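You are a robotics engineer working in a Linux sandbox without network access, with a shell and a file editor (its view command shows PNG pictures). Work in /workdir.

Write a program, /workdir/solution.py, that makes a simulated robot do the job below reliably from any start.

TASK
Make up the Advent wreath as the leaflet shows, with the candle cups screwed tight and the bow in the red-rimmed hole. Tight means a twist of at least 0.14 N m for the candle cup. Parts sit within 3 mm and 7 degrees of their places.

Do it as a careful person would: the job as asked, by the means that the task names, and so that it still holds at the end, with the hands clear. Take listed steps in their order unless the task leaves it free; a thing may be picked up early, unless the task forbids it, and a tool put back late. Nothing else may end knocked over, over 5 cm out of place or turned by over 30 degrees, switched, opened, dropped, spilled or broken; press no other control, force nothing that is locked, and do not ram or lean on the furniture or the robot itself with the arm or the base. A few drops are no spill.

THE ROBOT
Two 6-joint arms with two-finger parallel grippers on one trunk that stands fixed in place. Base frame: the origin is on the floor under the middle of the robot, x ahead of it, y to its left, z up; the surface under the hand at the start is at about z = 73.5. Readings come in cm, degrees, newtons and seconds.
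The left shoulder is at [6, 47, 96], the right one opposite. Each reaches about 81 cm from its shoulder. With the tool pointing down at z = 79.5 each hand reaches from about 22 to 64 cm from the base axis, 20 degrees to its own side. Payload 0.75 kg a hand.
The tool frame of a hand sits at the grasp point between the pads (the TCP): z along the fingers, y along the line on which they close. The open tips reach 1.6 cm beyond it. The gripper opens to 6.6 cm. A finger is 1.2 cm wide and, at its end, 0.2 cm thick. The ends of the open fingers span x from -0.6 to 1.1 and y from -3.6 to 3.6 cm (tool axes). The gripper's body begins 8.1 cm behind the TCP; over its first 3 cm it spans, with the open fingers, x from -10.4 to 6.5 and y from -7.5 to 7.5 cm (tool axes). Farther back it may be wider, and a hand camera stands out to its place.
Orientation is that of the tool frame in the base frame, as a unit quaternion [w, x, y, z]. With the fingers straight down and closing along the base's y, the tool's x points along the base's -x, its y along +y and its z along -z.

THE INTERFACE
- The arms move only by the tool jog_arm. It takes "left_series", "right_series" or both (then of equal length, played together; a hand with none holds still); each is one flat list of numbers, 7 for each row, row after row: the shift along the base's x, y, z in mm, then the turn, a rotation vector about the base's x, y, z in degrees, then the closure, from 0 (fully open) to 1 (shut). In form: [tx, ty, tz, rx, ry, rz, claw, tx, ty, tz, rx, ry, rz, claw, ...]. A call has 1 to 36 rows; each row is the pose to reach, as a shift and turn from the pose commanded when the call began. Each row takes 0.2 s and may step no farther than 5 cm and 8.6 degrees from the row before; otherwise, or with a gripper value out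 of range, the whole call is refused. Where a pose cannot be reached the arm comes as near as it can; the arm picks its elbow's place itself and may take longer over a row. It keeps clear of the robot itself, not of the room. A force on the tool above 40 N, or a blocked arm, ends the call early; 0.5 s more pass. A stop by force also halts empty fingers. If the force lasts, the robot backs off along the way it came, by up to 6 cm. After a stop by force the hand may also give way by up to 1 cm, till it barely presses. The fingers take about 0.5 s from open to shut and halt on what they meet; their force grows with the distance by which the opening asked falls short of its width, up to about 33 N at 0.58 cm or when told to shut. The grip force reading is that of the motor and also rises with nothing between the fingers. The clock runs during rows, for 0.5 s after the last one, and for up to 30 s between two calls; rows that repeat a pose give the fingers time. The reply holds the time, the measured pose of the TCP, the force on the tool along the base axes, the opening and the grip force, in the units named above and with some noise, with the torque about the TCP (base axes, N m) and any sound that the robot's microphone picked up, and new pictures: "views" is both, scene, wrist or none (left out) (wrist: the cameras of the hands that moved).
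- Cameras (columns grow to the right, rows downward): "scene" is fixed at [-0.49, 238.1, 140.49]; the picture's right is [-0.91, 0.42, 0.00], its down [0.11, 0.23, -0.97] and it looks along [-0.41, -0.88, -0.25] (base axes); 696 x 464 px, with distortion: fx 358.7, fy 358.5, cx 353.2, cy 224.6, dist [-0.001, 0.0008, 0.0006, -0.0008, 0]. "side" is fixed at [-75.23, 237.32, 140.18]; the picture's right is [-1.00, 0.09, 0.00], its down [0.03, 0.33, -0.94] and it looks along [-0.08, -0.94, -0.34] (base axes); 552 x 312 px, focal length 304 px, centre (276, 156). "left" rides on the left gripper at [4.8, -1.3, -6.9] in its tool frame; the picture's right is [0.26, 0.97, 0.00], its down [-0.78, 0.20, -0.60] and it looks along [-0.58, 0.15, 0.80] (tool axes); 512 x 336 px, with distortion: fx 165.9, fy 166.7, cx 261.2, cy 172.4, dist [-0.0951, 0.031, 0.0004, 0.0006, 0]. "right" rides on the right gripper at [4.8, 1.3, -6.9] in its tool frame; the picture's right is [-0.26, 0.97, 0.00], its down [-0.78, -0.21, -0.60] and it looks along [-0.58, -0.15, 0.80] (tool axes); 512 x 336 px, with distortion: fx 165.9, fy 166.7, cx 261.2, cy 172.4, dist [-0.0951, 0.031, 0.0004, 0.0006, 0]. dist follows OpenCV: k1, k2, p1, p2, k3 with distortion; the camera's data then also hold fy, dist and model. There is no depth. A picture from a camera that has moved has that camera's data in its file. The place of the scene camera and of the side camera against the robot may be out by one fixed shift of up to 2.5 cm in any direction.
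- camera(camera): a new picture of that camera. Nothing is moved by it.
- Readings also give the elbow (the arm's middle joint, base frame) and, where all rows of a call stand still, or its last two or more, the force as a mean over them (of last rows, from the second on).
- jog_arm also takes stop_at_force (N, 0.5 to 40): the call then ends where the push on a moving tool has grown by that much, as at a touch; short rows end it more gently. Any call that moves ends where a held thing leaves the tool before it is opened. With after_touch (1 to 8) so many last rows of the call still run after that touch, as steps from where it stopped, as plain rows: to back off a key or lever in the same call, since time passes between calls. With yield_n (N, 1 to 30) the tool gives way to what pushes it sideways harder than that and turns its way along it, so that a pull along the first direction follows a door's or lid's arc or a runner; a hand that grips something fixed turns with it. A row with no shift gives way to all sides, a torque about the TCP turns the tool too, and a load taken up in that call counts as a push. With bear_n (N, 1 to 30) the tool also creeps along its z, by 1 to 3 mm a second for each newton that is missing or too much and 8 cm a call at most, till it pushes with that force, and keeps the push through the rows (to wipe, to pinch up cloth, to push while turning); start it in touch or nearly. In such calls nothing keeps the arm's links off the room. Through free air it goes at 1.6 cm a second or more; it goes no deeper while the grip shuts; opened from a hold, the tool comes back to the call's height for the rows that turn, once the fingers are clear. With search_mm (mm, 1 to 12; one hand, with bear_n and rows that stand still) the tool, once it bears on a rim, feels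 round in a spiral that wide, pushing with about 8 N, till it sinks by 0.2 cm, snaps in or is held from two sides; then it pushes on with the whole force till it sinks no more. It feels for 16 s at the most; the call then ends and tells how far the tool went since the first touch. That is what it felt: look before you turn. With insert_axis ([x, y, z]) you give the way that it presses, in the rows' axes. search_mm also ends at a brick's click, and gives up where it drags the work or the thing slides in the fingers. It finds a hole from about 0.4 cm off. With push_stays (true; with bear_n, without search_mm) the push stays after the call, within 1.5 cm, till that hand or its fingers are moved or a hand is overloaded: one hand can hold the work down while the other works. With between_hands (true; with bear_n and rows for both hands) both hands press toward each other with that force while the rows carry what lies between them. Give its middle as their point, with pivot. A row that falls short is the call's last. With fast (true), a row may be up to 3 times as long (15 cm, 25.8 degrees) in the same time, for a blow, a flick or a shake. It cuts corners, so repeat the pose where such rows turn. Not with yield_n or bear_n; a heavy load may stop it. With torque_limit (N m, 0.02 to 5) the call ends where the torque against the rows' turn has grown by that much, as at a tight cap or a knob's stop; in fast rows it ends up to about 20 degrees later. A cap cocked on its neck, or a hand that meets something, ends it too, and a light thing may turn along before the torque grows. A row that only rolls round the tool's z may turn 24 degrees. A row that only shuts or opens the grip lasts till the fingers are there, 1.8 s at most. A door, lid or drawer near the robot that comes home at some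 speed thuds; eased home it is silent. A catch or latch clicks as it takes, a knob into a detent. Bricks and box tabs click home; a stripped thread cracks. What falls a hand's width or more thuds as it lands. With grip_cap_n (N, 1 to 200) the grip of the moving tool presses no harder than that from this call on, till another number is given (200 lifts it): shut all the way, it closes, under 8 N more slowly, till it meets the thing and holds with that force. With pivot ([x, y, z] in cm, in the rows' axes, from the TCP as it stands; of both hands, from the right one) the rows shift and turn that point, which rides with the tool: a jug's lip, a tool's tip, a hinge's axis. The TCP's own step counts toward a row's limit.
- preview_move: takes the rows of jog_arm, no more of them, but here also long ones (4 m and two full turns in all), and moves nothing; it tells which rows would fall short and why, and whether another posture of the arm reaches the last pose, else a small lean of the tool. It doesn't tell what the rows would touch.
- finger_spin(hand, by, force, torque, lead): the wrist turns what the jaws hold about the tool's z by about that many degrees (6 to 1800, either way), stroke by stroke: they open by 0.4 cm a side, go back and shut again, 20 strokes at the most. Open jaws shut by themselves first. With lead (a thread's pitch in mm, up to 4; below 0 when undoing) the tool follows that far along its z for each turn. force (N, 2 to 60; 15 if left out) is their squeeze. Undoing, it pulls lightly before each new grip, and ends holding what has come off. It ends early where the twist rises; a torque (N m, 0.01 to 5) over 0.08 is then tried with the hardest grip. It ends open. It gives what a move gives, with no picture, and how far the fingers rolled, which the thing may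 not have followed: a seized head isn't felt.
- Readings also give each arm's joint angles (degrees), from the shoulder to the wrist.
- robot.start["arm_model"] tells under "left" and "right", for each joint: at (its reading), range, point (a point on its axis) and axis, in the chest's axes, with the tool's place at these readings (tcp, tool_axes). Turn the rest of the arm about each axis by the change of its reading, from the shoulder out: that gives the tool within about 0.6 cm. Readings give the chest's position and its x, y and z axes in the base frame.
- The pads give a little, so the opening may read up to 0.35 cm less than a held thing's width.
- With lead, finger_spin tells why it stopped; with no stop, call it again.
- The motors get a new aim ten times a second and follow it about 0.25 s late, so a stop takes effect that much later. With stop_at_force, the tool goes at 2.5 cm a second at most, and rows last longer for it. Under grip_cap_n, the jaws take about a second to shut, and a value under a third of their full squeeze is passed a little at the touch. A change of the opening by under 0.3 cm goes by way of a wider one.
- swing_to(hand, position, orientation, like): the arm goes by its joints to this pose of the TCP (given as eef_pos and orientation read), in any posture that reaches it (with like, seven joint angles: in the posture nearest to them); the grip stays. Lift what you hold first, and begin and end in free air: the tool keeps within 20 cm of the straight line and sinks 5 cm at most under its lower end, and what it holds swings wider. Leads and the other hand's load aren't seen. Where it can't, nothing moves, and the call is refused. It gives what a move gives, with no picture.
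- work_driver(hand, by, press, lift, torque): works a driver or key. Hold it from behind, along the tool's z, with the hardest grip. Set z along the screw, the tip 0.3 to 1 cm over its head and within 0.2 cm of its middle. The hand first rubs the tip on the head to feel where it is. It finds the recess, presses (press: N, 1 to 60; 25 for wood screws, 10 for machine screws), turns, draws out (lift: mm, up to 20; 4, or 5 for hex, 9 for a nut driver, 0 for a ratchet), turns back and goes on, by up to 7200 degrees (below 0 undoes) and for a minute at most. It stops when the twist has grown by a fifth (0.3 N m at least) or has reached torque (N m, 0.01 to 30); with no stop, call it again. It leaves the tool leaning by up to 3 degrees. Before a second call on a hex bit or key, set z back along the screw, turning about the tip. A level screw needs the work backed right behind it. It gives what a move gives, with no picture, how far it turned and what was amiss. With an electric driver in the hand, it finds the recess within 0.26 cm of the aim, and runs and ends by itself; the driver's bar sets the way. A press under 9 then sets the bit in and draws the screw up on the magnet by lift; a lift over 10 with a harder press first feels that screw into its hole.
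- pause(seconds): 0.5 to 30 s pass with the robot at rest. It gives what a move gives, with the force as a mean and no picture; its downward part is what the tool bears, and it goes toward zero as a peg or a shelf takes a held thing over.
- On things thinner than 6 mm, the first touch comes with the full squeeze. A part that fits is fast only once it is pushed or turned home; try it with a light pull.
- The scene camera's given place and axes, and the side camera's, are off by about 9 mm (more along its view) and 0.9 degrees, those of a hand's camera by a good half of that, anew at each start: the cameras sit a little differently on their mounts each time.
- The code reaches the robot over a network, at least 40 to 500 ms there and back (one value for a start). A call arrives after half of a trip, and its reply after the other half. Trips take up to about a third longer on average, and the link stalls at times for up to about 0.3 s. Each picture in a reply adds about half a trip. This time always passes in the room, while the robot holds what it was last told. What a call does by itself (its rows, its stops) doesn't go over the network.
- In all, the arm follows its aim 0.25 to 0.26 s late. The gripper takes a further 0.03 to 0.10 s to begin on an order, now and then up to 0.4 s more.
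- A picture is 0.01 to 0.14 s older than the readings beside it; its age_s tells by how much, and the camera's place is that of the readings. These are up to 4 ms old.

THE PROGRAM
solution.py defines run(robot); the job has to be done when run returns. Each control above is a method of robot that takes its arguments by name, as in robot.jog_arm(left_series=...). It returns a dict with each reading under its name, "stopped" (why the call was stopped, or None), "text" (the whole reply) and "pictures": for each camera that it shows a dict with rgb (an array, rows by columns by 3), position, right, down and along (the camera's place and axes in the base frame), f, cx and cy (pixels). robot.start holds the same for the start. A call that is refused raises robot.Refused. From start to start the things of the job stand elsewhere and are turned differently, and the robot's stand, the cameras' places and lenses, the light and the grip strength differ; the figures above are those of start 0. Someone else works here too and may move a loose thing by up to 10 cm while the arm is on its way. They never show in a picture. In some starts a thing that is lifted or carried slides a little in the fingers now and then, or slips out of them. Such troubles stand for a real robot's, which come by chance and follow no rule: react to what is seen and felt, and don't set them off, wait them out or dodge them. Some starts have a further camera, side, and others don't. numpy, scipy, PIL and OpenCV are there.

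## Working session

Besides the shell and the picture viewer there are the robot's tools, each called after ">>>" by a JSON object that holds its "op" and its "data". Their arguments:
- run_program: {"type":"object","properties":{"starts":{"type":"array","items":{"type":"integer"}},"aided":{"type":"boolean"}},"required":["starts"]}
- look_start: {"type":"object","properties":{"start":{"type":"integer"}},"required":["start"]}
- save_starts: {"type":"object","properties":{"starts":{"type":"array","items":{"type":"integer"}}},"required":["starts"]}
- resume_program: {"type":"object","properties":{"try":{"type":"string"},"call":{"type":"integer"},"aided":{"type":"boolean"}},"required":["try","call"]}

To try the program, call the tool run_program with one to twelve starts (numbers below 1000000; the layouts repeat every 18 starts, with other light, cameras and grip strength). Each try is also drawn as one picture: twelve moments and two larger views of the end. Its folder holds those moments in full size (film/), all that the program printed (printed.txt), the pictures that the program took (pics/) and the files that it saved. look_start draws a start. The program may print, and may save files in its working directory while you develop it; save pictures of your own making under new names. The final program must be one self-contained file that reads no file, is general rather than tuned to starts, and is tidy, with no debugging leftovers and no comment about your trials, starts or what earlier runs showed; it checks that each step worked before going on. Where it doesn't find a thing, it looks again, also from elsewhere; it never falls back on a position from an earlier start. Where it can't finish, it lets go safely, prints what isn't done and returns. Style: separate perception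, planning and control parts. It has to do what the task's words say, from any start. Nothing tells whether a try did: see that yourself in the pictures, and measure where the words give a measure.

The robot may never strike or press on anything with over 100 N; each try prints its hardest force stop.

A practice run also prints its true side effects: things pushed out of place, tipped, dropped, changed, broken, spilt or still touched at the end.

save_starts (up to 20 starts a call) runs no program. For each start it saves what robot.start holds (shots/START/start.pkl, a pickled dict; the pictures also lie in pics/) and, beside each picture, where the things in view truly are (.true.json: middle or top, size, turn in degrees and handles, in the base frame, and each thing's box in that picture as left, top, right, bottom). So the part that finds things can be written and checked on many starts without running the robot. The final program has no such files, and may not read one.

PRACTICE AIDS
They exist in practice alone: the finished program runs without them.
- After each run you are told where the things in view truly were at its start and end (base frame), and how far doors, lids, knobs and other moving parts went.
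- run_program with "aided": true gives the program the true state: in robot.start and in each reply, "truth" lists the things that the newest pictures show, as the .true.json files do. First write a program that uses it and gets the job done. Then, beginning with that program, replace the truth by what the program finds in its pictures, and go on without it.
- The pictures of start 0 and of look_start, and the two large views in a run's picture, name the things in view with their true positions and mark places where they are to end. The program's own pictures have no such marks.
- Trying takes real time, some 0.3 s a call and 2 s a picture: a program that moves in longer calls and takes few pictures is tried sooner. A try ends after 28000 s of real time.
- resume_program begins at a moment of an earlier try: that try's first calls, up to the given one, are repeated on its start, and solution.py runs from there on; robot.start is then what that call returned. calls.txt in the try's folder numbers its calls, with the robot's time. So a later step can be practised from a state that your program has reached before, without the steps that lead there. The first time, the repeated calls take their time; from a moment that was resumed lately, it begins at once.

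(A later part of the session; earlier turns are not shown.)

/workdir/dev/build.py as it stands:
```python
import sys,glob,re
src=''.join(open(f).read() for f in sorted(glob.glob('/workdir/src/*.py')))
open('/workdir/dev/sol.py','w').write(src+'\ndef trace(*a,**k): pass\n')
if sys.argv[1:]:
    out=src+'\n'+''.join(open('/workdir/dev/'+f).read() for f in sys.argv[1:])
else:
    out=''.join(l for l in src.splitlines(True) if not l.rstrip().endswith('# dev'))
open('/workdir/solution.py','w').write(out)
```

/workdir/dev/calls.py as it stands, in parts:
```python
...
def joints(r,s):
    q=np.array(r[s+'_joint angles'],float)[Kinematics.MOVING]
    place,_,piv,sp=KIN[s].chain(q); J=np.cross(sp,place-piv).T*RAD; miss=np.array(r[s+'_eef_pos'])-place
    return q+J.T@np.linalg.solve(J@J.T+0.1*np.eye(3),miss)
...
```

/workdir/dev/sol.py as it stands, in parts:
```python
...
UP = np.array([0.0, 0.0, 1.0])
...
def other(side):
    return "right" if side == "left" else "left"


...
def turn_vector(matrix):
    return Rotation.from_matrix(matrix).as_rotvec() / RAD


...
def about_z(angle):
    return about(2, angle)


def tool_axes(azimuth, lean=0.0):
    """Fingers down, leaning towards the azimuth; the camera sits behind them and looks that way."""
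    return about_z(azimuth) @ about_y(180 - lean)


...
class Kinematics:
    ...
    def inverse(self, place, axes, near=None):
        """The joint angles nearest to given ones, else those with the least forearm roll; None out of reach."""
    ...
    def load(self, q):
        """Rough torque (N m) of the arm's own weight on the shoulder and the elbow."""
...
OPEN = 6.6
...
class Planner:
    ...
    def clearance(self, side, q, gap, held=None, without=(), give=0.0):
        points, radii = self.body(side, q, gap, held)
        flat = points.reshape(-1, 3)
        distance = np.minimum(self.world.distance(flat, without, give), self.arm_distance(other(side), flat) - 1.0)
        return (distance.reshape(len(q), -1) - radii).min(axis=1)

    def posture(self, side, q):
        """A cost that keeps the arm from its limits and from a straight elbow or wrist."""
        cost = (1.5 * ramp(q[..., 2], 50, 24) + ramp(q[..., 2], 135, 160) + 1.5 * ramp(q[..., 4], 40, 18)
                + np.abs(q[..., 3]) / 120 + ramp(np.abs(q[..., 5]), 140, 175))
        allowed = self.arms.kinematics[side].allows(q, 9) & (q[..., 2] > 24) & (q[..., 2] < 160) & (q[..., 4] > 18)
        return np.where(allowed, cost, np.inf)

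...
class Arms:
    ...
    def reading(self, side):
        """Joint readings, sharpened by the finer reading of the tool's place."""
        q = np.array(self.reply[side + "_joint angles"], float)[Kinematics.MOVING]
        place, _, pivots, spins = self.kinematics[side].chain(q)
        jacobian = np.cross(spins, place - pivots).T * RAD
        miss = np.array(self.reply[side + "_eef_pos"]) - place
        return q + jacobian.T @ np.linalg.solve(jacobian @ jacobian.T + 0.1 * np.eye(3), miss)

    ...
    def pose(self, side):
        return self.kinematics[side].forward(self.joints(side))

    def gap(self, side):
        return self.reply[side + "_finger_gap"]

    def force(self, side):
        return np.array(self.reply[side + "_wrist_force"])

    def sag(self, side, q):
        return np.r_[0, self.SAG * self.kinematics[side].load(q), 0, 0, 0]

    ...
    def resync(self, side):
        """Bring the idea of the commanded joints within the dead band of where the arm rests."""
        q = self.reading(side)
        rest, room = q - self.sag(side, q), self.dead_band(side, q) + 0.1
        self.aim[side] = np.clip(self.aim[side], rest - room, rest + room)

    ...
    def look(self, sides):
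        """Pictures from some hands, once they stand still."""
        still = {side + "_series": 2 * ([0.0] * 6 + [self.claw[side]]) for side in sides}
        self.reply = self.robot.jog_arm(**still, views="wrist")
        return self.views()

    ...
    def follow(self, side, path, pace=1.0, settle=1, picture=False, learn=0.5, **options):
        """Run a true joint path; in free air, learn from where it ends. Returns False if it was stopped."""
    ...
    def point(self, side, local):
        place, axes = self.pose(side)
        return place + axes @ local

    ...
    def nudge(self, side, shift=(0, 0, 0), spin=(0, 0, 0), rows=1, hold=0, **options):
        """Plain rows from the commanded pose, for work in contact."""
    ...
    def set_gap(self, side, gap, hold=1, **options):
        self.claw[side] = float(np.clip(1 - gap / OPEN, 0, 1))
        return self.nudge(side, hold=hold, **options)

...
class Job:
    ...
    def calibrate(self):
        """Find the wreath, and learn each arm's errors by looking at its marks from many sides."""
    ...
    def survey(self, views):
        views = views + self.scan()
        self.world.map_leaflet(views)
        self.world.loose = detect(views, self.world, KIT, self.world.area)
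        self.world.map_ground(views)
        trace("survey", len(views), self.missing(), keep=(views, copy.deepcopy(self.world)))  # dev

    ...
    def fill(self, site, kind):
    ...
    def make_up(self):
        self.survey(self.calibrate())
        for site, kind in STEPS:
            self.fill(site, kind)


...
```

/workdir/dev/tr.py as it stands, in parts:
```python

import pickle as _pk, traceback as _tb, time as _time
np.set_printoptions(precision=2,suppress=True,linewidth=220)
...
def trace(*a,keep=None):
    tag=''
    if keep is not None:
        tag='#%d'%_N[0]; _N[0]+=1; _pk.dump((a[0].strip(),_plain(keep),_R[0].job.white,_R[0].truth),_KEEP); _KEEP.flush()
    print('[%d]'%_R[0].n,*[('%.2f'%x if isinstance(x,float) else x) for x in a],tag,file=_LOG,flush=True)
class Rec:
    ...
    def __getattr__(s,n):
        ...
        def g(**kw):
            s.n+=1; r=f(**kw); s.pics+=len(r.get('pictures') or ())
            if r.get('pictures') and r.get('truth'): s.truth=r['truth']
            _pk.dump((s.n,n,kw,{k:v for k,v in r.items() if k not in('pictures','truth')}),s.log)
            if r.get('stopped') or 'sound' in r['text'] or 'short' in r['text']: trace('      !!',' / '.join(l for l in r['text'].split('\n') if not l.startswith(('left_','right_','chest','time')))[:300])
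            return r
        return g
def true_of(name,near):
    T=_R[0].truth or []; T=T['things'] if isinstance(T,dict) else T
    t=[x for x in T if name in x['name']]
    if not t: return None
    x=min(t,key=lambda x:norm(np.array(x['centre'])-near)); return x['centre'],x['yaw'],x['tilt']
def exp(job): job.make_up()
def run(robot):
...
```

```bash
cd /workdir/dev; cat e6.py | cut -c1-220; for r in 013_start1 014_start1 015_start15 017_start15; do echo $r; wc -l ../runs/$r/dev.log; done; cat ../runs/015_start15/dev.log | cut -c1-120 | head -66
```

```text
def vantage(arms,s,target,direction,dist,sweet=14):
    kin=arms.kinematics[s]; off,_=arms.calibration.mount(s)
    az,ln=np.meshgrid(np.arange(-180,180,10.),np.arange(-60,61,5.)); R=(about_z(az)@about_y(180-ln)).reshape(-1,3,3)
    ray=R@np.array([-np.sin(sweet*RAD),0,np.cos(sweet*RAD)])
    P=np.array(target)-ray*dist-R@off
    Q=kin.solutions(P,R)[0]; ok=kin.allows(Q,8)&(Q[:,2]>30)&(Q[:,4]>15)&(np.abs(Q[:,3])<80)
    pts=np.array([[0,3.6,1.6],[0,-3.6,1.6],[-10.4,0,-11.6],[6.5,0,-7],[0,7.5,-7.3],[0,-7.5,-7.3],[0,0,-20]])
    W=P[:,None]+np.einsum('nij,kj->nki',R,pts); yc=arms.calibration.values[1]
    ok&=(W[...,2]>82.5).all(1)&~((W[...,0]<21)&(W[...,2]<94)).any(1)
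    ok&=~((W[...,0]>52)&(np.abs(W[...,1]-yc)<22)&(W[...,2]<107)).any(1)
    ok&=~((np.abs(W[...,0]-53.6)<10)&(np.abs(W[...,1]-yc-29)<18)&(W[...,2]<92)).any(1)
    cost=angle_between(ray,direction)+0.08*np.abs(Q-arms.joints(s)).max(1); cost[~ok]=1e9
    i=np.nanargmin(cost)
    return (P[i],R[i]) if cost[i]<1e8 else None
def visit(arms,s,target,direction,dist):
    pose=vantage(arms,s,target,direction,dist)
    if pose is None: log('no vantage',target); return
    p,R=pose; kin=arms.kinematics[s]; p0,R0=arms.pose(s)
    path=[]
    for pp,RR in ((p0,R0),(p,R)):
        for z in (97,95,93,91):
            q=kin.inverse(np.array([*pp[:2],max(z,pp[2])]),RR)
            if q is not None: path.append(q); break
    ok=arms.follow(s,path+[kin.solutions(p,R)[0]],settle=2,picture=True)
    log('view',len(arms.robot.log)-1,s,np.array(target),p,arms.joints(s),ok,arms.pose(s)[0]-p)
def exp(robot):
    kin,cal,arms=setup(robot); calibrate(cal,arms); c=cal.values[:3].copy()
    T=robot.start['truth']; T=T['things'] if isinstance(T,dict) else T
    for s,sg in (('right',-1),('left',1)):
        arms.claw[s]=1.0 if s=='right' else 0
        for x,dy in ((28,22),(28,42),(44,46),(44,26),(58,28),(60,46),(70,34))[:7 if s=='right' else 6]:
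            visit(arms,s,[x,c[1]+sg*dy,75],[0,0,-1],26)
        arms.claw[s]=0
        mine=[t for t in T if t['centre'][1]*sg>c[1]*sg]
        for t in (mine if s=='right' else [t for t in mine if 'cup' in t['name']][:2]):
            p=np.array(t['centre']); a=azimuth_of(p-kin[s].shoulder)
            for d in (50,-50): visit(arms,s,p,heading(a+d)*0.55-UP,18)
        if s=='left':
            goto(arms,s,[34,25,100],tool_axes(0))
            for az in (0,): goto(arms,s,[36,c[1]+6,96],tool_axes(-10,35),picture=True,settle=2); log('leaflet',len(robot.log)-1)
        goto(arms,s,[36,sg*25,104],tool_axes(-sg*130,0),picture=True,settle=2); log('back',len(robot.log)-1)
        goto(arms,s,[34,sg*50,104],tool_axes(-sg*130,0),picture=True,settle=2); log('back',len(robot.log)-1)
        home(arms,s)
    _pk.dump(T,open('truth.pkl','wb'))
013_start1
106 ../runs/013_start1/dev.log
014_start1
114 ../runs/014_start1/dev.log
015_start15
69 ../runs/015_start15/dev.log
017_start15
63 ../runs/017_start15/dev.log
left 10
left 8
left 7
left 7
left 8
left 10
left 3
right 11
right 10
right 7
right 7
right 7
right 8
right 2
cal [41.1  -0.2  77.46 -0.35] [[ 0.77  0.25 -0.34 -1.52 -0.25 -1.48  0.01 -0.03 -0.16 -0.38 -0.36 -0.24  0.12  0.13]
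 [-0.63  0.47 -0.3   0.3   1.79 -1.5   0.01 -0.03 -0.48 -0.21  1.29 -0.18 -1.05 -0.09]] [np.float64(0.4), np.float64(1.1
bias [ 0.   -0.2   0.06]
{'centre': [53.6, -19.9, 78.0], 'yaw': -90.0, 'tilt': 0}
  fine  2 [ 0.21 -0.33 -0.93]
grip t=59.5 stop=None F=[-5.0, -4.0, 6.0] T=[-0.04, 0.06, 0.02] gap=2.76 gf=30.1 |  {'centre': [53.7, -20.0, 78.1], 'yaw
lift t=69.3 stop=None F=[-0.4, 0.3, -5.5] T=[-0.02, -0.18, 0.02] gap=2.76 gf=30.1 |  {'centre': [53.6, -20.2, 85.0], 'ya
  fine  8 [4.04 2.06 4.55]
hover 37 [ 45.6  -11.13  77.4 ] {'centre': [45.2, -11.6, 81.0], 'yaw': -88.0, 'tilt': 5} [ 45.22 -11.51  81.44]
tip in tool [ 2.33 -0.21  2.72]
  fine  3 [-0.25 -0.02 -0.23]
  fine  8 [ 2.17 -2.01 -0.3 ]
peck 51 [-0.  3.] [-1.31  2.52  2.57] [-0.3   3.26  0.87] [0.43 3.61 0.21] [-4.7 -3.5  4.1] [-1.95  5.26 -0.  ] 5
  fine  4 [-0.81  0.51 -0.17]
  fine  8 [-0.32 -0.51 -0.38]
peck 67 [-0.  2.] [1.6  2.12 1.7 ] [0.9  1.68 0.13] [1.51 1.97 0.  ] [-6.  -7.3 10.5] [-0.95  3.26 -0.  ] 5
  fine  3 [ 0.22 -0.03 -0.04]
  fine  8 [-0.93 -0.16 -0.61]
peck 82 [-0.   1.5] [1.21 0.67 2.42] [-0.11  0.25  0.25] [2.11 1.54 0.22] [-0.2 -0.1  3.5] [ 0.05  2.26 -0.  ] 5
  fine  6 [ 0.23 -0.01 -0.02]
  fine  8 [ 2.61 -0.3   1.51]
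peck 100 [-0.  1.] [ 1.03 -0.17  0.14] [ 1.51  0.43 -0.22] [ 1.72  0.45 -0.  ] [-7.3 -5.8  8.1] [-0.95  0.26 -0.  ] 5
  fine  3 [ 0.21 -0.3   0.38]
  fine  8 [ 0.56 -0.85 -0.18]
peck 115 [0. 0.] [2.61 1.46 2.43] [ 0.53  0.24 -0.59] [ 1.59  0.31 -0.94] [-5.1 -7.8  7.9] [ 0.05  0.26 -1.  ] 4
  fine  2 [ 0.35 -0.41 -0.06]
  fine  8 [1.32 0.92 1.24]
peck 129 [ 0. -1.] [ 2.17 -1.38  1.15] [ 0.91 -1.35 -1.51] [ 1.4  -0.64 -3.46] [-1.5 -5.3  4.7] [ 1.05 -2.74 -3.  ] 4
  fine  3 [ 0.45 -0.06  0.06]
  fine  3 [-0.25 -0.07 -0.69]
peck 139 [ 0.  -1.5] [0.15 0.28 0.77] [ 0.42  0.66 -0.24] [ 0.63  0.97 -0.2 ] [-1.8 -2.   5.6] [-0.95 -1.74 -0.  ] 5
  fine  3 [-0.39 -0.66 -0.34]
  fine  8 [-1.47 -1.44 -1.6 ]
peck 154 [ 0. -2.] [1.6  1.32 1.96] [1.74 2.16 0.95] [ 2.23  2.69 -0.13] [-0.9 -0.9  2.4] [ 2.05  0.26 -0.  ] 6
  fine  3 [ 0.51 -0.22 -0.04]
  fine  5 [ 0.03  0.12 -0.18]
peck 166 [ 0. -3.] [ 0.98 -0.52  1.91] [ 1.57 -0.76  0.12] [1.55 0.17 0.17] [-2.3 -3.9  4.6] [ 2.05 -2.74 -0.  ] 5
  fine  3 [-0.4  -0.66 -1.83]
  fine  8 [ 0.63 -0.16  0.18]
peck 181 [ 1. -0.] [3.62 0.79 1.76] [ 3.37  0.74 -0.22] [ 4.17  1.09 -0.62] [-7.5 -7.7  8.4] [ 3.05  1.26 -0.  ] 5
  fine  3 [-0.69  0.71  0.01]
  fine  8 [-1.03 -0.76 -0.71]
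peck 196 [-1.  0.] [1.74 0.63 1.65] [1.35 1.63 1.21] [2.57 1.99 0.18] [-0.3  0.4  2.3] [ 0.05  0.26 -0.  ] 5
  fine  3 [0.36 0.17 0.76]
  fine  8 [-0.18  0.47  0.03]
peck 211 [ 1.5 -0. ] [2.06 0.92 1.41] [ 1.97  1.03 -0.37] [ 2.14  1.15 -0.46] [-7.4 -6.8  7.2] [ 1.05  1.26 -0.  ] 5
  fine  2 [ 0.78  0.16 -0.55]
  fine  8 [-0.81  1.29  0.32]
peck 225 [-1.5  0. ] [2.36 0.13 1.67] [ 0.6  -0.6  -1.52] [ 0.68 -0.57 -1.58] [-3.4 -5.7  4.4] [-1.95 -2.74 -1.  ] 5
  fine  2 [0.36 0.16 0.61]
  fine  8 [ 1.39 -1.09  0.53]
peck 239 [ 2. -0.] [-0.14  2.41  0.47] [ 0.29  3.04 -0.5 ] [ 0.56  3.26 -0.48] [-2.2 -2.5  7. ] [ 0.05  3.26 -0.  ] 5
```

```bash
cd /workdir/dev; cat ../runs/017_start15/dev.log | cut -c1-120 | sed -n 1,63p
```

```text
mode 0 [ 30.03  36.27  78.98  38.52  64.4  -97.  ]
[ 0.4  -0.11  0.1 ] [-0.01  0.03 -0.08 -0.01 -0.    0.1 ] [-9.0, -5.5, 0.7]
[ 0.63  0.1  -0.3 ] [ 0.01  0.13 -0.18 -0.    0.01  0.  ] [-10.1, -5.3, 0.6]
[ 0.17 -0.1   0.1 ] [-0.01 -0.   -0.02  0.   -0.01  0.  ] [-8.4, -5.4, 0.8]
[-0.22  0.01  0.1 ] [ 0.    0.05 -0.12 -0.09  0.2   0.  ] [-9.5, -5.0, 1.1]
[1.08 0.07 0.3 ] [-0.    0.13 -0.3  -0.    0.09  0.1 ] [-10.1, -6.1, 0.5]
[-0.01 -0.22 -1.  ] [-0.02  0.14 -0.06 -0.02  0.02  0.  ] [-9.0, -5.5, 1.5]
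[ 0.22 -0.01  0.  ] [-0.    0.03 -0.04  0.01 -0.    0.1 ] [-8.4, -5.1, 0.6]
[ 0.89 -0.05 -0.9 ] [-0.    0.24 -0.26 -0.01  0.01  0.  ] [-9.2, -5.4, 0.7]
[ 1.25 -0.03  1.3 ] [ 0.    0.08 -0.42 -0.09  0.2   0.1 ] [-10.2, -5.0, 1.1]
[ 0.17 -0.1   0.  ] [-0.01  0.01 -0.01  0.   -0.01  0.  ] [-9.4, -5.3, 0.2]
[ 0.09 -0.05  0.1 ] [-0.01 -0.01 -0.01  0.   -0.    0.  ] [-9.0, -3.7, 0.3]
[ 0.41  0.11 -0.7 ] [ 0.   0.2 -0.2  0.   0.1  0.1] [-9.0, -5.8, 0.7]
[ 1.33 -0.3   0.8 ] [-0.01  0.11 -0.38 -0.11  0.11  0.2 ] [-10.0, -6.1, 0.4]
[0.14 0.04 0.  ] [ 0.    0.01 -0.01  0.   -0.01  0.  ] [-9.3, -5.5, 0.4]
[ 0.31 -0.06  0.1 ] [-0.01  0.09 -0.18 -0.01  0.12  0.  ] [-9.2, -4.5, 0.3]
[-0.05 -0.09 -0.9 ] [-0.01  0.13 -0.06 -0.01  0.02  0.  ] [-9.9, -5.1, 0.2]
[1.85 0.21 0.2 ] [ 0.03  0.24 -0.48 -0.07  0.07  0.1 ] [-9.4, -5.4, -0.2]
[ 1.24 -0.25  0.2 ] [-0.04  0.23 -0.46 -0.02  0.21  0.1 ] [-9.6, -6.0, 1.0]
[ 0.22 -0.01  0.1 ] [ 0.02 -0.01 -0.03 -0.09 -0.02  0.  ] [-9.1, -5.5, 1.4]
[ 0.09 -0.05  0.  ] [-0.02  0.03 -0.05  0.01  0.03  0.  ] [-8.5, -4.2, 0.9]
mode 1 [ 30.09  35.4   78.79  38.9   64.29 -97.2 ]
[ 0.22 -0.01 -0.5 ] [ 0.01  0.06 -0.01  0.01 -0.09  0.3 ] [-2.8, -1.9, 1.0]
[0.24 0.21 0.1 ] [ 0.02  0.   -0.03  0.01 -0.02 -0.3 ] [-6.8, -4.0, 0.1]
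[ 0.93 -0.19  0.1 ] [-0.01  0.2  -0.39 -0.11  0.21  0.3 ] [-9.7, -5.6, 0.7]
[0.11 0.4  0.4 ] [ 0.02  0.08 -0.2   0.01  0.21 -0.2 ] [-8.5, -5.5, 0.0]
[ 1.1  -0.29 -0.8 ] [ 0.01  0.19 -0.24 -0.12 -0.09  0.4 ] [-3.5, -1.8, 1.0]
[-0.16  0.32  0.3 ] [-0.   -0.   -0.01  0.1   0.09 -0.3 ] [-9.0, -5.6, -0.3]
[ 0.35 -0.2  -0.1 ] [ 0.01 -0.   -0.01 -0.09 -0.11  0.3 ] [-4.8, -3.7, 0.8]
[-0.02  0.36  0.7 ] [-0.    0.02 -0.1   0.1   0.14 -0.2 ] [-8.9, -5.3, 0.4]
[ 1.95 -0.42 -0.9 ] [-0.01  0.28 -0.38 -0.11 -0.13  0.5 ] [-0.7, -1.5, 1.2]
[-1.04  0.6   0.5 ] [ 0.03 -0.04 -0.01  0.01  0.31 -0.5 ] [-7.9, -5.1, -0.2]
[ 0.17 -0.1  -0.1 ] [ 0.01  0.04 -0.06 -0.04  0.    0.3 ] [-7.5, -4.2, 1.7]
[ 0.52 -0.3  -0.8 ] [ 0.    0.09 -0.04 -0.09 -0.13 -0.1 ] [-6.0, -4.1, 0.7]
[ 0.08  0.53 -0.6 ] [ 0.02  0.16 -0.12  0.11  0.1   0.1 ] [-8.3, -5.5, 0.7]
[ 1.31 -0.52  1.  ] [-0.01  0.08 -0.4  -0.2   0.11  0.3 ] [-6.5, -4.8, 0.9]
[-0.02  0.36  0.5 ] [-0.02  0.04 -0.13  0.1   0.26 -0.1 ] [-8.8, -5.8, 0.4]
[ 0.79 -0.22 -0.1 ] [ 0.03  0.01 -0.04 -0.11 -0.26 -0.1 ] [-7.1, -4.0, 1.1]
[ 0.03  0.45 -0.5 ] [ 0.    0.19 -0.19  0.1   0.21  0.  ] [-4.7, -3.5, 1.0]
[0.74 0.5  0.1 ] [ 0.01  0.08 -0.09  0.2  -0.09  0.1 ] [2.7, 1.5, 1.6]
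[ 0.95 -0.55 -0.3 ] [-0.03  0.26 -0.45 -0.19  0.27 -0.1 ] [-8.9, -6.5, 0.4]
[-0.11 -0.4  -0.2 ] [ 0.    0.03 -0.09 -0.2   0.1   0.6 ] [-6.7, -4.0, 0.0]
mode 2 [ 30.16  35.36  78.79  39.19  64.31 -97.5 ]
[ 0.31 -0.06  0.1 ] [-0.    0.03 -0.08 -0.01  0.    0.  ] [-7.2, -5.2, -0.1]
[ 0.4  -0.11  0.  ] [-0.03  0.04 -0.08  0.01  0.    0.  ] [-7.3, -4.0, -0.2]
[0.58 0.01 0.  ] [ 0.01  0.11 -0.22 -0.09  0.09  0.1 ] [-9.1, -5.5, 0.4]
[ 0.76 -0.09  0.1 ] [-0.04  0.19 -0.35  0.    0.26  0.  ] [-8.5, -4.2, 0.2]
[ 0.26 -0.15  0.  ] [-0.01  0.03 -0.07 -0.01  0.01  0.  ] [-8.0, -3.6, 0.4]
[ 0.17 -0.1   0.3 ] [-0.01  0.01 -0.04  0.01  0.01  0.  ] [-8.0, -3.2, 0.9]
[ 0.12 -0.19  0.1 ] [-0.01  0.02 -0.06 -0.02  0.02  0.  ] [-8.3, -4.0, 0.2]
[ 0.  0. -1.] [-0.02  0.16 -0.09  0.01  0.09  0.1 ] [-8.8, -5.3, 0.3]
[ 1.69 -0.28  0.3 ] [-0.    0.18 -0.41 -0.1   0.    0.1 ] [-9.6, -6.0, 0.0]
[ 0.26 -0.15  0.1 ] [-0.01  0.02 -0.07 -0.01  0.01  0.  ] [-7.7, -4.7, 0.7]
[ 0.36  0.02 -0.8 ] [-0.01  0.18 -0.15  0.01  0.07  0.  ] [-9.2, -4.9, 0.4]
[ 0.84 -0.14  0.  ] [-0.02  0.17 -0.3  -0.01  0.11  0.1 ] [-9.8, -5.4, 0.8]
[ 0.17 -0.1   0.  ] [-0.01  0.01 -0.01  0.   -0.01  0.  ] [-6.0, -3.6, 0.4]
[ 0.17 -0.1   0.  ] [-0.01  0.03 -0.06 -0.01  0.01  0.  ] [-5.3, -3.8, 0.4]
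[0.14 0.04 0.3 ] [ 0.   -0.02 -0.02  0.01 -0.    0.  ] [-6.8, -3.8, 0.4]
[ 0.52 -0.3   0.8 ] [-0.02  0.07 -0.29 -0.11  0.22  0.1 ] [-9.2, -4.5, -0.1]
[ 0.31 -0.06  0.  ] [-0.    0.04 -0.08 -0.01  0.    0.1 ] [-8.0, -4.5, 0.6]
[ 0.17 -0.1   0.1 ] [-0.01  0.02 -0.04  0.01  0.    0.  ] [-7.5, -3.4, 1.2]
[ 2.2   0.01 -0.7 ] [-0.01  0.45 -0.7  -0.08  0.19  0.2 ] [-6.4, -4.3, 1.9]
[ 0.09 -0.05  0.  ] [-0.    0.   -0.01  0.   -0.01  0.  ] [-7.2, -3.5, 1.1]
```

```bash
cd /workdir/dev; python3 - <<'E'
s=open('tr.py').read()
s=s.replace("s.n+=1; r=f(**kw);","s.n+=1; t0=_time.time(); r=f(**kw); r['wall']=_time.time()-t0;")
s=s.replace("import pickle as _pk,","import os as _os, pickle as _pk,")
s=s.replace("def exp(job): job.make_up()","START=int(_os.getcwd().split('start')[-1]) if 'start' in _os.getcwd() else -1\ndef said(r): return ' / '.join(l for l in r['text'].split('\\n') if not l.startswith(('left_','right_','chest','time','left joints','right joints','truth')))[:400]\ndef exp(job): job.make_up()")
s=s.replace("' / '.join(l for l in r['text'].split('\\n') if not l.startswith(('left_','right_','chest','time')))[:300])","said(r))")
open('tr.py','w').write(s)
E
cat > x2.py <<'E'
def noise(job):
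    arms=job.arms; s='right'; robot=arms.robot; kin=job.kinematics[s]
    arms.follow('left',[job.homes['left']])
    R=tool_axes(60,45); P=np.array([45,-11,97.])
    arms.follow(s,[kin.inverse(P,R)],settle=3); tip=np.array([2.3,0,2.7])
    def call(tag,rows,**kw):
        p0=arms.point(s,tip); q0=arms.reading(s)
        arms.reply=r=robot.jog_arm(right_series=[float(v) for row in rows for v in [*row,0]],**kw)
        trace(tag,10*(arms.point(s,tip)-p0),arms.reading(s)-q0,arms.force(s),r[s+'_wrist_torque'],'t',r['time'],'w',r['wall'])
    Z=[0]*6
    for k in range(8): call('still',[Z]*3)
    for k in range(10): call('tiny',[[0.01,0,0,0,0,0]]*3)
    for k in range(10): call('roll',[[0,0,0,*(R[:,2]*(-1)**k*5)]]*3)
    call('load',[[0,0,-3*i,0,0,0] for i in range(1,8)])
    for k in range(16): call('down',[[0,0,-0.5,0,0,0]])
    for k in range(8):
        call('up',[[0,0,10*i,0,0,0] for i in range(1,4)])
        call('back',[[0,0,-3*i,0,0,0] for i in range(1,11)]); trace('   rep',10*(arms.point(s,tip)-P))
    for k in range(8):
        call('updown',[[0,0,10*i,0,0,0] for i in range(1,4)]+[[0,0,30-3*i,0,0,0] for i in range(1,11)]); trace('   rep',10*(arms.point(s,tip)-P))
    call('long',[Z]*36); call('pic',[Z],views='wrist'); call('pic',[Z],views='wrist')
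    for k in range(4):
        call('bear',[Z],bear_n=1,insert_axis=[0,0,-1]); trace(said(arms.reply))
def cups(job,sites):
    arms=job.arms; robot=arms.robot
    job.survey(job.calibrate())
    def enter(self,side,mouth,held):
        r=arms.nudge(side,hold=2,bear_n=4,search_mm=4,insert_axis=[0,0,-1]); trace('    search',said(r)); return True
    def screw(self,side,mouth):
        def st(tag):
            keep=arms.reply; arms.look([other(side)]); trace('    ',tag,arms.pose(side)[0]-mouth,arms.force(side),arms.reply[side+'_wrist_torque'],arms.gap(side),true_of('cup',mouth),true_of('ring',mouth))
        st('start')
        if arms.pose(side)[1][2,2]<-0.995:
            for by,tq in ((60,0.2),(60,0.2),(60,0.2),(360,0.2),(360,0.2),(360,0.3),(360,0.5),(360,0.9)):
                arms.reply=r=robot.finger_spin(hand=side,by=by,force=20,torque=tq,lead=1.25); trace('    spin',by,tq,said(r)); arms.claw[side]=1-arms.gap(side)/OPEN; st('spun')
            arms.aim[side]=arms.reading(side)-arms.sag(side,arms.reading(side))
        else:
            kin=self.kinematics[side]; place,axes=arms.pose(side); q0=arms.joints(side); pivot=arms.point(side,arms.held[side].centre)
            def path(a0,a1,dz0,dz1):
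                return [kin.inverse(pivot+about_z(a)@(place-pivot)+dz*UP,about_z(a)@axes,q0) for a,dz in zip(np.linspace(a0,a1,7)[1:],np.linspace(dz0,dz1,7)[1:])]
            ok=[a for a in range(-40,41,5) if (lambda q:np.isfinite(self.planner.posture(side,q)) and self.planner.clearance(side,q[None],3.8)[0]>-0.3)(self.planner.joints(side,pivot+about_z(a)@(place-pivot),about_z(a)@axes))]
            lo,hi=min(ok),max(ok); trace('    range',lo,hi); at=0
            for k in range(16):
                if at>lo+3:
                    done=arms.follow(side,path(at,lo,-0.1,-0.1),pace=0.6,settle=0,learn=0,torque_limit=0.2)
                    now=turn_vector(arms.pose(side)[1]@axes.T)[2]; st('turned %d %s'%(now-at,done)); at=now
                arms.set_gap(side,3.6,hold=1); arms.resync(side)
                arms.follow(side,path(at,hi,0,0),settle=0,learn=0); at=hi
                arms.set_gap(side,0,hold=2)
    Job.enter,Job.screw=enter,screw
    for site in sites: job.fill(site,'cup')
def exp(job):
    {0:noise,3:lambda j:cups(j,[1]),1:lambda j:cups(j,[12]),2:lambda j:cups(j,[5]),4:lambda j:cups(j,[8])}[START](job)
E
python3 build.py tr.py x2.py; python3 - <<'E'
import json,glob
for k in range(18):
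    t=json.load(open(glob.glob(f'/workdir/shots/{k}/pics/*left.true.json')[0])); t=t['things'] if isinstance(t,dict) else t
    print(k,[x.get('centre') for x in t if 'ring' in x['name']],end=' ')
E
```

```text
0 [] 1 [] 2 [] 3 [[41.1, 0.0, 76.3]] 4 [] 5 [] 6 [] 7 [] 8 [] 9 [] 10 [] 11 [] 12 [] 13 [] 14 [] 15 [] 16 [] 17 [] 
```

>>> {"op": "run_program", "data": {"starts": [0,1,2,3,4], "aided": true}}

```text
start 0: the program ran to its end; ended at 123 s after 78 calls; force stops 0; side effects: none; picture: runs/021_start0/film.png
truly, at the start (base frame, cm): pink candle middle [53.6, 21.2, 81.2], turned -90.0 degrees; purple candle middle [53.6, 32.4, 81.2], turned -90.0 degrees; purple candle middle [53.6, 26.8, 81.2], turned -90.0 degrees; purple candle middle [53.6, 15.6, 81.2], turned -90.0 degrees; pine cone pick middle [29.9, -22.6, 75.9], turned -63.0 degrees; pine cone pick middle [59.0, -34.2, 75.9], turned 48.0 degrees; pine cone pick middle [36.3, -57.5, 75.0], turned 36.0 degrees; pine cone pick middle [37.9, -21.2, 75.9], turned 105.0 degrees; red bauble pick middle [63.8, -41.1, 75.6], turned 0.0 degrees; red bauble pick middle [47.2, -38.3, 75.6], turned -129.0 degrees; gold bauble pick middle [69.9, -34.8, 75.6], turned 13.0 degrees; gold bauble pick middle [37.1, -54.9, 75.3], turned 67.0 degrees; bow pick middle [29.2, -33.8, 77.0], turned 162.0 degrees; candle cup middle [40.5, 35.7, 76.0], turned -146.0 degrees; candle cup middle [37.5, 23.2, 76.0], turned -84.0 degrees; candle cup middle [38.0, 14.2, 76.0], turned 171.0 degrees
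truly, at the end (base frame, cm): pink candle middle [53.6, 21.2, 81.2], turned -90.0 degrees; purple candle middle [53.6, 32.4, 81.2], turned -90.0 degrees; purple candle middle [53.6, 26.8, 81.2], turned -90.0 degrees; purple candle middle [53.6, 15.6, 81.2], turned -90.0 degrees; pine cone pick middle [29.9, -22.6, 75.9], turned -63.0 degrees; pine cone pick middle [59.0, -34.2, 75.9], turned 48.0 degrees; pine cone pick middle [37.9, -21.2, 75.9], turned 105.0 degrees; red bauble pick middle [63.8, -41.1, 75.6], turned 0.0 degrees; red bauble pick middle [47.2, -38.3, 75.6], turned -129.0 degrees; gold bauble pick middle [37.1, -54.9, 75.3], turned 67.0 degrees; bow pick middle [29.2, -33.8, 77.0], turned 162.0 degrees; candle cup middle [40.5, 35.7, 76.0], turned -146.0 degrees; candle cup middle [37.5, 23.2, 76.0], turned -84.0 degrees; candle cup middle [38.0, 14.2, 76.0], turned 171.0 degrees; candle cup middle [48.3, 32.2, 76.0], turned -81.0 degrees; fir ring middle [41.1, -5.0, 76.3], turned -90.0 degrees

start 1: the program ran to its end; ended at 150 s after 43 calls; force stops 1, the hardest at 40 N; side effects: none; picture: runs/021_start1/film.png
truly, at the start (base frame, cm): pink candle middle [53.6, 31.2, 81.2], turned -90.0 degrees; purple candle middle [53.6, 42.4, 81.2], turned -90.0 degrees; purple candle middle [53.6, 36.8, 81.2], turned -90.0 degrees; purple candle middle [53.6, 25.6, 81.2], turned -90.0 degrees; pine cone pick middle [50.0, -34.3, 75.9], turned 135.0 degrees; pine cone pick middle [54.4, -38.3, 75.6], turned 63.0 degrees; pine cone pick middle [58.4, -40.1, 75.0], turned 35.0 degrees; pine cone pick middle [44.0, -38.2, 75.7], turned 61.0 degrees; red bauble pick middle [36.4, -28.3, 75.6], turned 164.0 degrees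; red bauble pick middle [42.2, -16.4, 77.3], turned -5.0 degrees; gold bauble pick middle [47.8, -30.5, 75.6], turned -62.0 degrees; bow pick middle [30.9, -14.5, 77.0], turned 78.0 degrees; candle cup middle [50.7, 50.8, 75.3], turned 111.0 degrees; candle cup middle [26.3, 42.5, 76.0], turned 174.0 degrees; candle cup middle [26.9, 34.6, 76.0], turned 126.0 degrees; candle cup middle [44.1, 46.7, 76.0], turned 79.0 degrees
truly, at the end (base frame, cm): pink candle middle [53.6, 31.2, 81.2], turned -90.0 degrees; purple candle middle [53.6, 42.4, 81.2], turned -90.0 degrees; purple candle middle [53.6, 36.8, 81.2], turned -90.0 degrees; purple candle middle [53.6, 25.6, 81.2], turned -90.0 degrees; pine cone pick middle [50.0, -34.3, 75.9], turned 135.0 degrees; pine cone pick middle [54.4, -38.3, 75.6], turned 63.0 degrees; pine cone pick middle [58.4, -40.1, 75.0], turned 35.0 degrees; pine cone pick middle [44.0, -38.2, 75.7], turned 61.0 degrees; red bauble pick middle [36.4, -28.3, 75.6], turned 164.0 degrees; red bauble pick middle [42.2, -16.4, 77.3], turned -5.0 degrees; gold bauble pick middle [47.8, -30.5, 75.6], turned -62.0 degrees; gold bauble pick middle [66.9, -38.0, 75.4], turned -68.0 degrees; bow pick middle [30.9, -14.5, 77.0], turned 78.0 degrees; candle cup middle [50.7, 50.8, 75.3], turned 111.0 degrees; candle cup middle [26.3, 42.5, 76.0], turned 174.0 degrees; candle cup middle [26.9, 34.6, 76.0], turned 126.0 degrees
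reply["stopped"])
<run_path>.Trouble: stopped in row 19 (right hand): the force on the tool passed its limit at 40 N (the readings are from after the stop); the commanded pose is now the measured one

start 2: the program ran to its end; ended at 261 s after 88 calls; force stops 0; side effects: none; picture: runs/021_start2/film.png
truly, at the start (base frame, cm): pink candle middle [53.6, 26.2, 81.2], turned -90.0 degrees; purple candle middle [53.6, 37.4, 81.2], turned -90.0 degrees; purple candle middle [53.6, 31.8, 81.2], turned -90.0 degrees; purple candle middle [53.6, 20.6, 81.2], turned -90.0 degrees; pine cone pick middle [56.7, -30.0, 76.2], turned -26.0 degrees; pine cone pick middle [42.4, -50.9, 75.3], turned 43.0 degrees; pine cone pick middle [28.2, -28.9, 75.9], turned -5.0 degrees; pine cone pick middle [38.3, -53.3, 75.0], turned 158.0 degrees; red bauble pick middle [49.3, -24.9, 75.6], turned 129.0 degrees; gold bauble pick middle [47.0, -23.3, 77.0], turned 172.0 degrees; gold bauble pick middle [34.5, -55.7, 74.7], turned -53.0 degrees; bow pick middle [37.1, -23.5, 76.2], turned -103.0 degrees; candle cup middle [32.5, 30.4, 76.0], turned 159.0 degrees; candle cup middle [29.1, 38.6, 76.0], turned -49.0 degrees; candle cup middle [58.3, 36.8, 76.0], turned 103.0 degrees; candle cup middle [56.5, 49.9, 75.1], turned -91.0 degrees
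truly, at the end (base frame, cm): pink candle middle [53.6, 26.2, 81.2], turned -90.0 degrees; purple candle middle [53.6, 37.4, 81.2], turned -90.0 degrees; purple candle middle [53.6, 31.8, 81.2], turned -90.0 degrees; purple candle middle [53.6, 20.6, 81.2], turned -90.0 degrees; pine cone pick middle [28.2, -28.9, 75.9], turned -5.0 degrees; pine cone pick middle [38.3, -53.3, 75.0], turned 158.0 degrees; red bauble pick middle [53.8, -55.3, 74.7], turned -153.0 degrees; gold bauble pick middle [47.0, -23.4, 77.0], turned 171.0 degrees; gold bauble pick middle [34.5, -55.7, 74.7], turned -53.0 degrees; bow pick middle [37.1, -23.5, 76.2], turned -103.0 degrees; candle cup middle [32.5, 30.4, 76.0], turned 159.0 degrees; candle cup middle [29.1, 38.6, 76.0], turned -49.0 degrees; candle cup middle [58.3, 36.8, 76.0], turned 103.0 degrees; candle cup middle [50.0, 8.5, 79.3], turned 123.0 degrees; fir ring middle [41.4, 0.1, 76.3], turned -91.0 degrees; wreath project board middle [49.4, 0.0, 75.2], turned -90.0 degrees

start 3: the program ran to its end; ended at 357 s after 80 calls; force stops 0; side effects: none; picture: runs/021_start3/film.png
truly, at the start (base frame, cm): pink candle middle [53.6, 26.2, 81.2], turned -90.0 degrees; purple candle middle [53.6, 37.4, 81.2], turned -90.0 degrees; purple candle middle [53.6, 31.8, 81.2], turned -90.0 degrees; purple candle middle [53.6, 20.6, 81.2], turned -90.0 degrees; pine cone pick middle [39.0, -19.5, 75.9], turned -108.0 degrees; pine cone pick middle [46.5, -52.7, 75.0], turned -175.0 degrees; red bauble pick middle [49.6, -29.9, 76.0], turned -111.0 degrees; red bauble pick middle [59.7, -30.4, 75.6], turned 102.0 degrees; gold bauble pick middle [50.1, -24.3, 75.6], turned 93.0 degrees; gold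 bauble pick middle [40.9, -34.4, 76.4], turned -128.0 degrees; bow pick middle [35.4, -31.7, 76.2], turned -62.0 degrees; candle cup middle [28.2, 22.4, 76.0], turned 119.0 degrees; candle cup middle [40.4, 45.7, 75.3], turned -152.0 degrees; candle cup middle [47.3, 25.1, 76.0], turned -149.0 degrees; candle cup middle [54.7, 45.6, 75.3], turned -157.0 degrees; fir ring middle [41.1, 0.0, 76.3], turned -90.0 degrees
truly, at the end (base frame, cm): pink candle middle [53.6, 26.2, 81.2], turned -90.0 degrees; purple candle middle [53.6, 37.4, 81.2], turned -90.0 degrees; purple candle middle [53.6, 31.8, 81.2], turned -90.0 degrees; purple candle middle [53.6, 20.6, 81.2], turned -90.0 degrees; pine cone pick middle [39.0, -19.5, 75.9], turned -108.0 degrees; pine cone pick middle [59.5, -55.8, 75.0], turned 72.0 degrees; pine cone pick middle [46.5, -52.7, 75.0], turned -175.0 degrees; gold bauble pick middle [40.9, -34.4, 76.4], turned -129.0 degrees; bow pick middle [35.4, -31.7, 76.2], turned -62.0 degrees; candle cup middle [33.0, 9.1, 79.4], turned 90.0 degrees; candle cup middle [40.4, 45.7, 75.3], turned -152.0 degrees; candle cup middle [47.3, 25.1, 76.0], turned -149.0 degrees; candle cup middle [54.7, 45.6, 75.3], turned -157.0 degrees; fir ring middle [41.2, 0.4, 76.3], turned -92.0 degrees; wreath project board middle [49.3, 0.0, 75.2], turned -90.0 degrees; leaflet middle [68.0, 0.0, 87.7], turned -90.0 degrees

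start 4: the program ran to its end; ended at 348 s after 156 calls; force stops 0; side effects: none; picture: runs/021_start4/film.png
truly, at the start (base frame, cm): pink candle middle [53.6, 31.2, 81.2], turned -90.0 degrees; purple candle middle [53.6, 42.4, 81.2], turned -90.0 degrees; purple candle middle [53.6, 36.8, 81.2], turned -90.0 degrees; purple candle middle [53.6, 25.6, 81.2], turned -90.0 degrees; pine cone pick middle [50.3, -48.9, 75.0], turned 167.0 degrees; pine cone pick middle [39.1, -38.0, 76.2], turned -61.0 degrees; pine cone pick middle [39.8, -26.7, 76.2], turned 69.0 degrees; pine cone pick middle [65.4, -28.1, 75.9], turned 102.0 degrees; red bauble pick middle [46.6, -27.2, 75.6], turned 130.0 degrees; red bauble pick middle [29.8, -27.8, 75.6], turned 139.0 degrees; gold bauble pick middle [46.3, -11.0, 75.6], turned 162.0 degrees; gold bauble pick middle [57.9, -32.1, 75.6], turned 89.0 degrees; bow pick middle [29.3, -23.9, 76.2], turned -31.0 degrees; candle cup middle [40.3, 31.6, 76.0], turned -91.0 degrees; candle cup middle [32.0, 42.6, 76.0], turned -137.0 degrees; candle cup middle [42.6, 43.8, 76.0], turned 66.0 degrees
truly, at the end (base frame, cm): pink candle middle [53.6, 31.2, 81.2], turned -90.0 degrees; purple candle middle [53.6, 42.4, 81.2], turned -90.0 degrees; purple candle middle [53.6, 36.8, 81.2], turned -90.0 degrees; purple candle middle [53.6, 25.6, 81.2], turned -90.0 degrees; pine cone pick middle [39.1, -38.0, 76.2], turned -61.0 degrees; pine cone pick middle [39.8, -26.7, 76.2], turned 69.0 degrees; pine cone pick middle [65.4, -28.1, 75.9], turned 102.0 degrees; red bauble pick middle [46.6, -27.2, 75.6], turned 132.0 degrees; red bauble pick middle [29.8, -27.8, 75.6], turned 137.0 degrees; gold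 bauble pick middle [46.3, -11.1, 75.6], turned 165.0 degrees; gold bauble pick middle [57.9, -32.1, 75.6], turned 89.0 degrees; bow pick middle [29.3, -23.9, 76.2], turned -31.0 degrees; candle cup middle [49.9, -3.5, 79.4], turned -170.0 degrees; candle cup middle [32.0, 42.6, 76.0], turned -137.0 degrees; candle cup middle [42.6, 43.8, 76.0], turned 66.0 degrees; candle cup middle [39.8, 37.4, 76.0], turned 4.0 degrees
```

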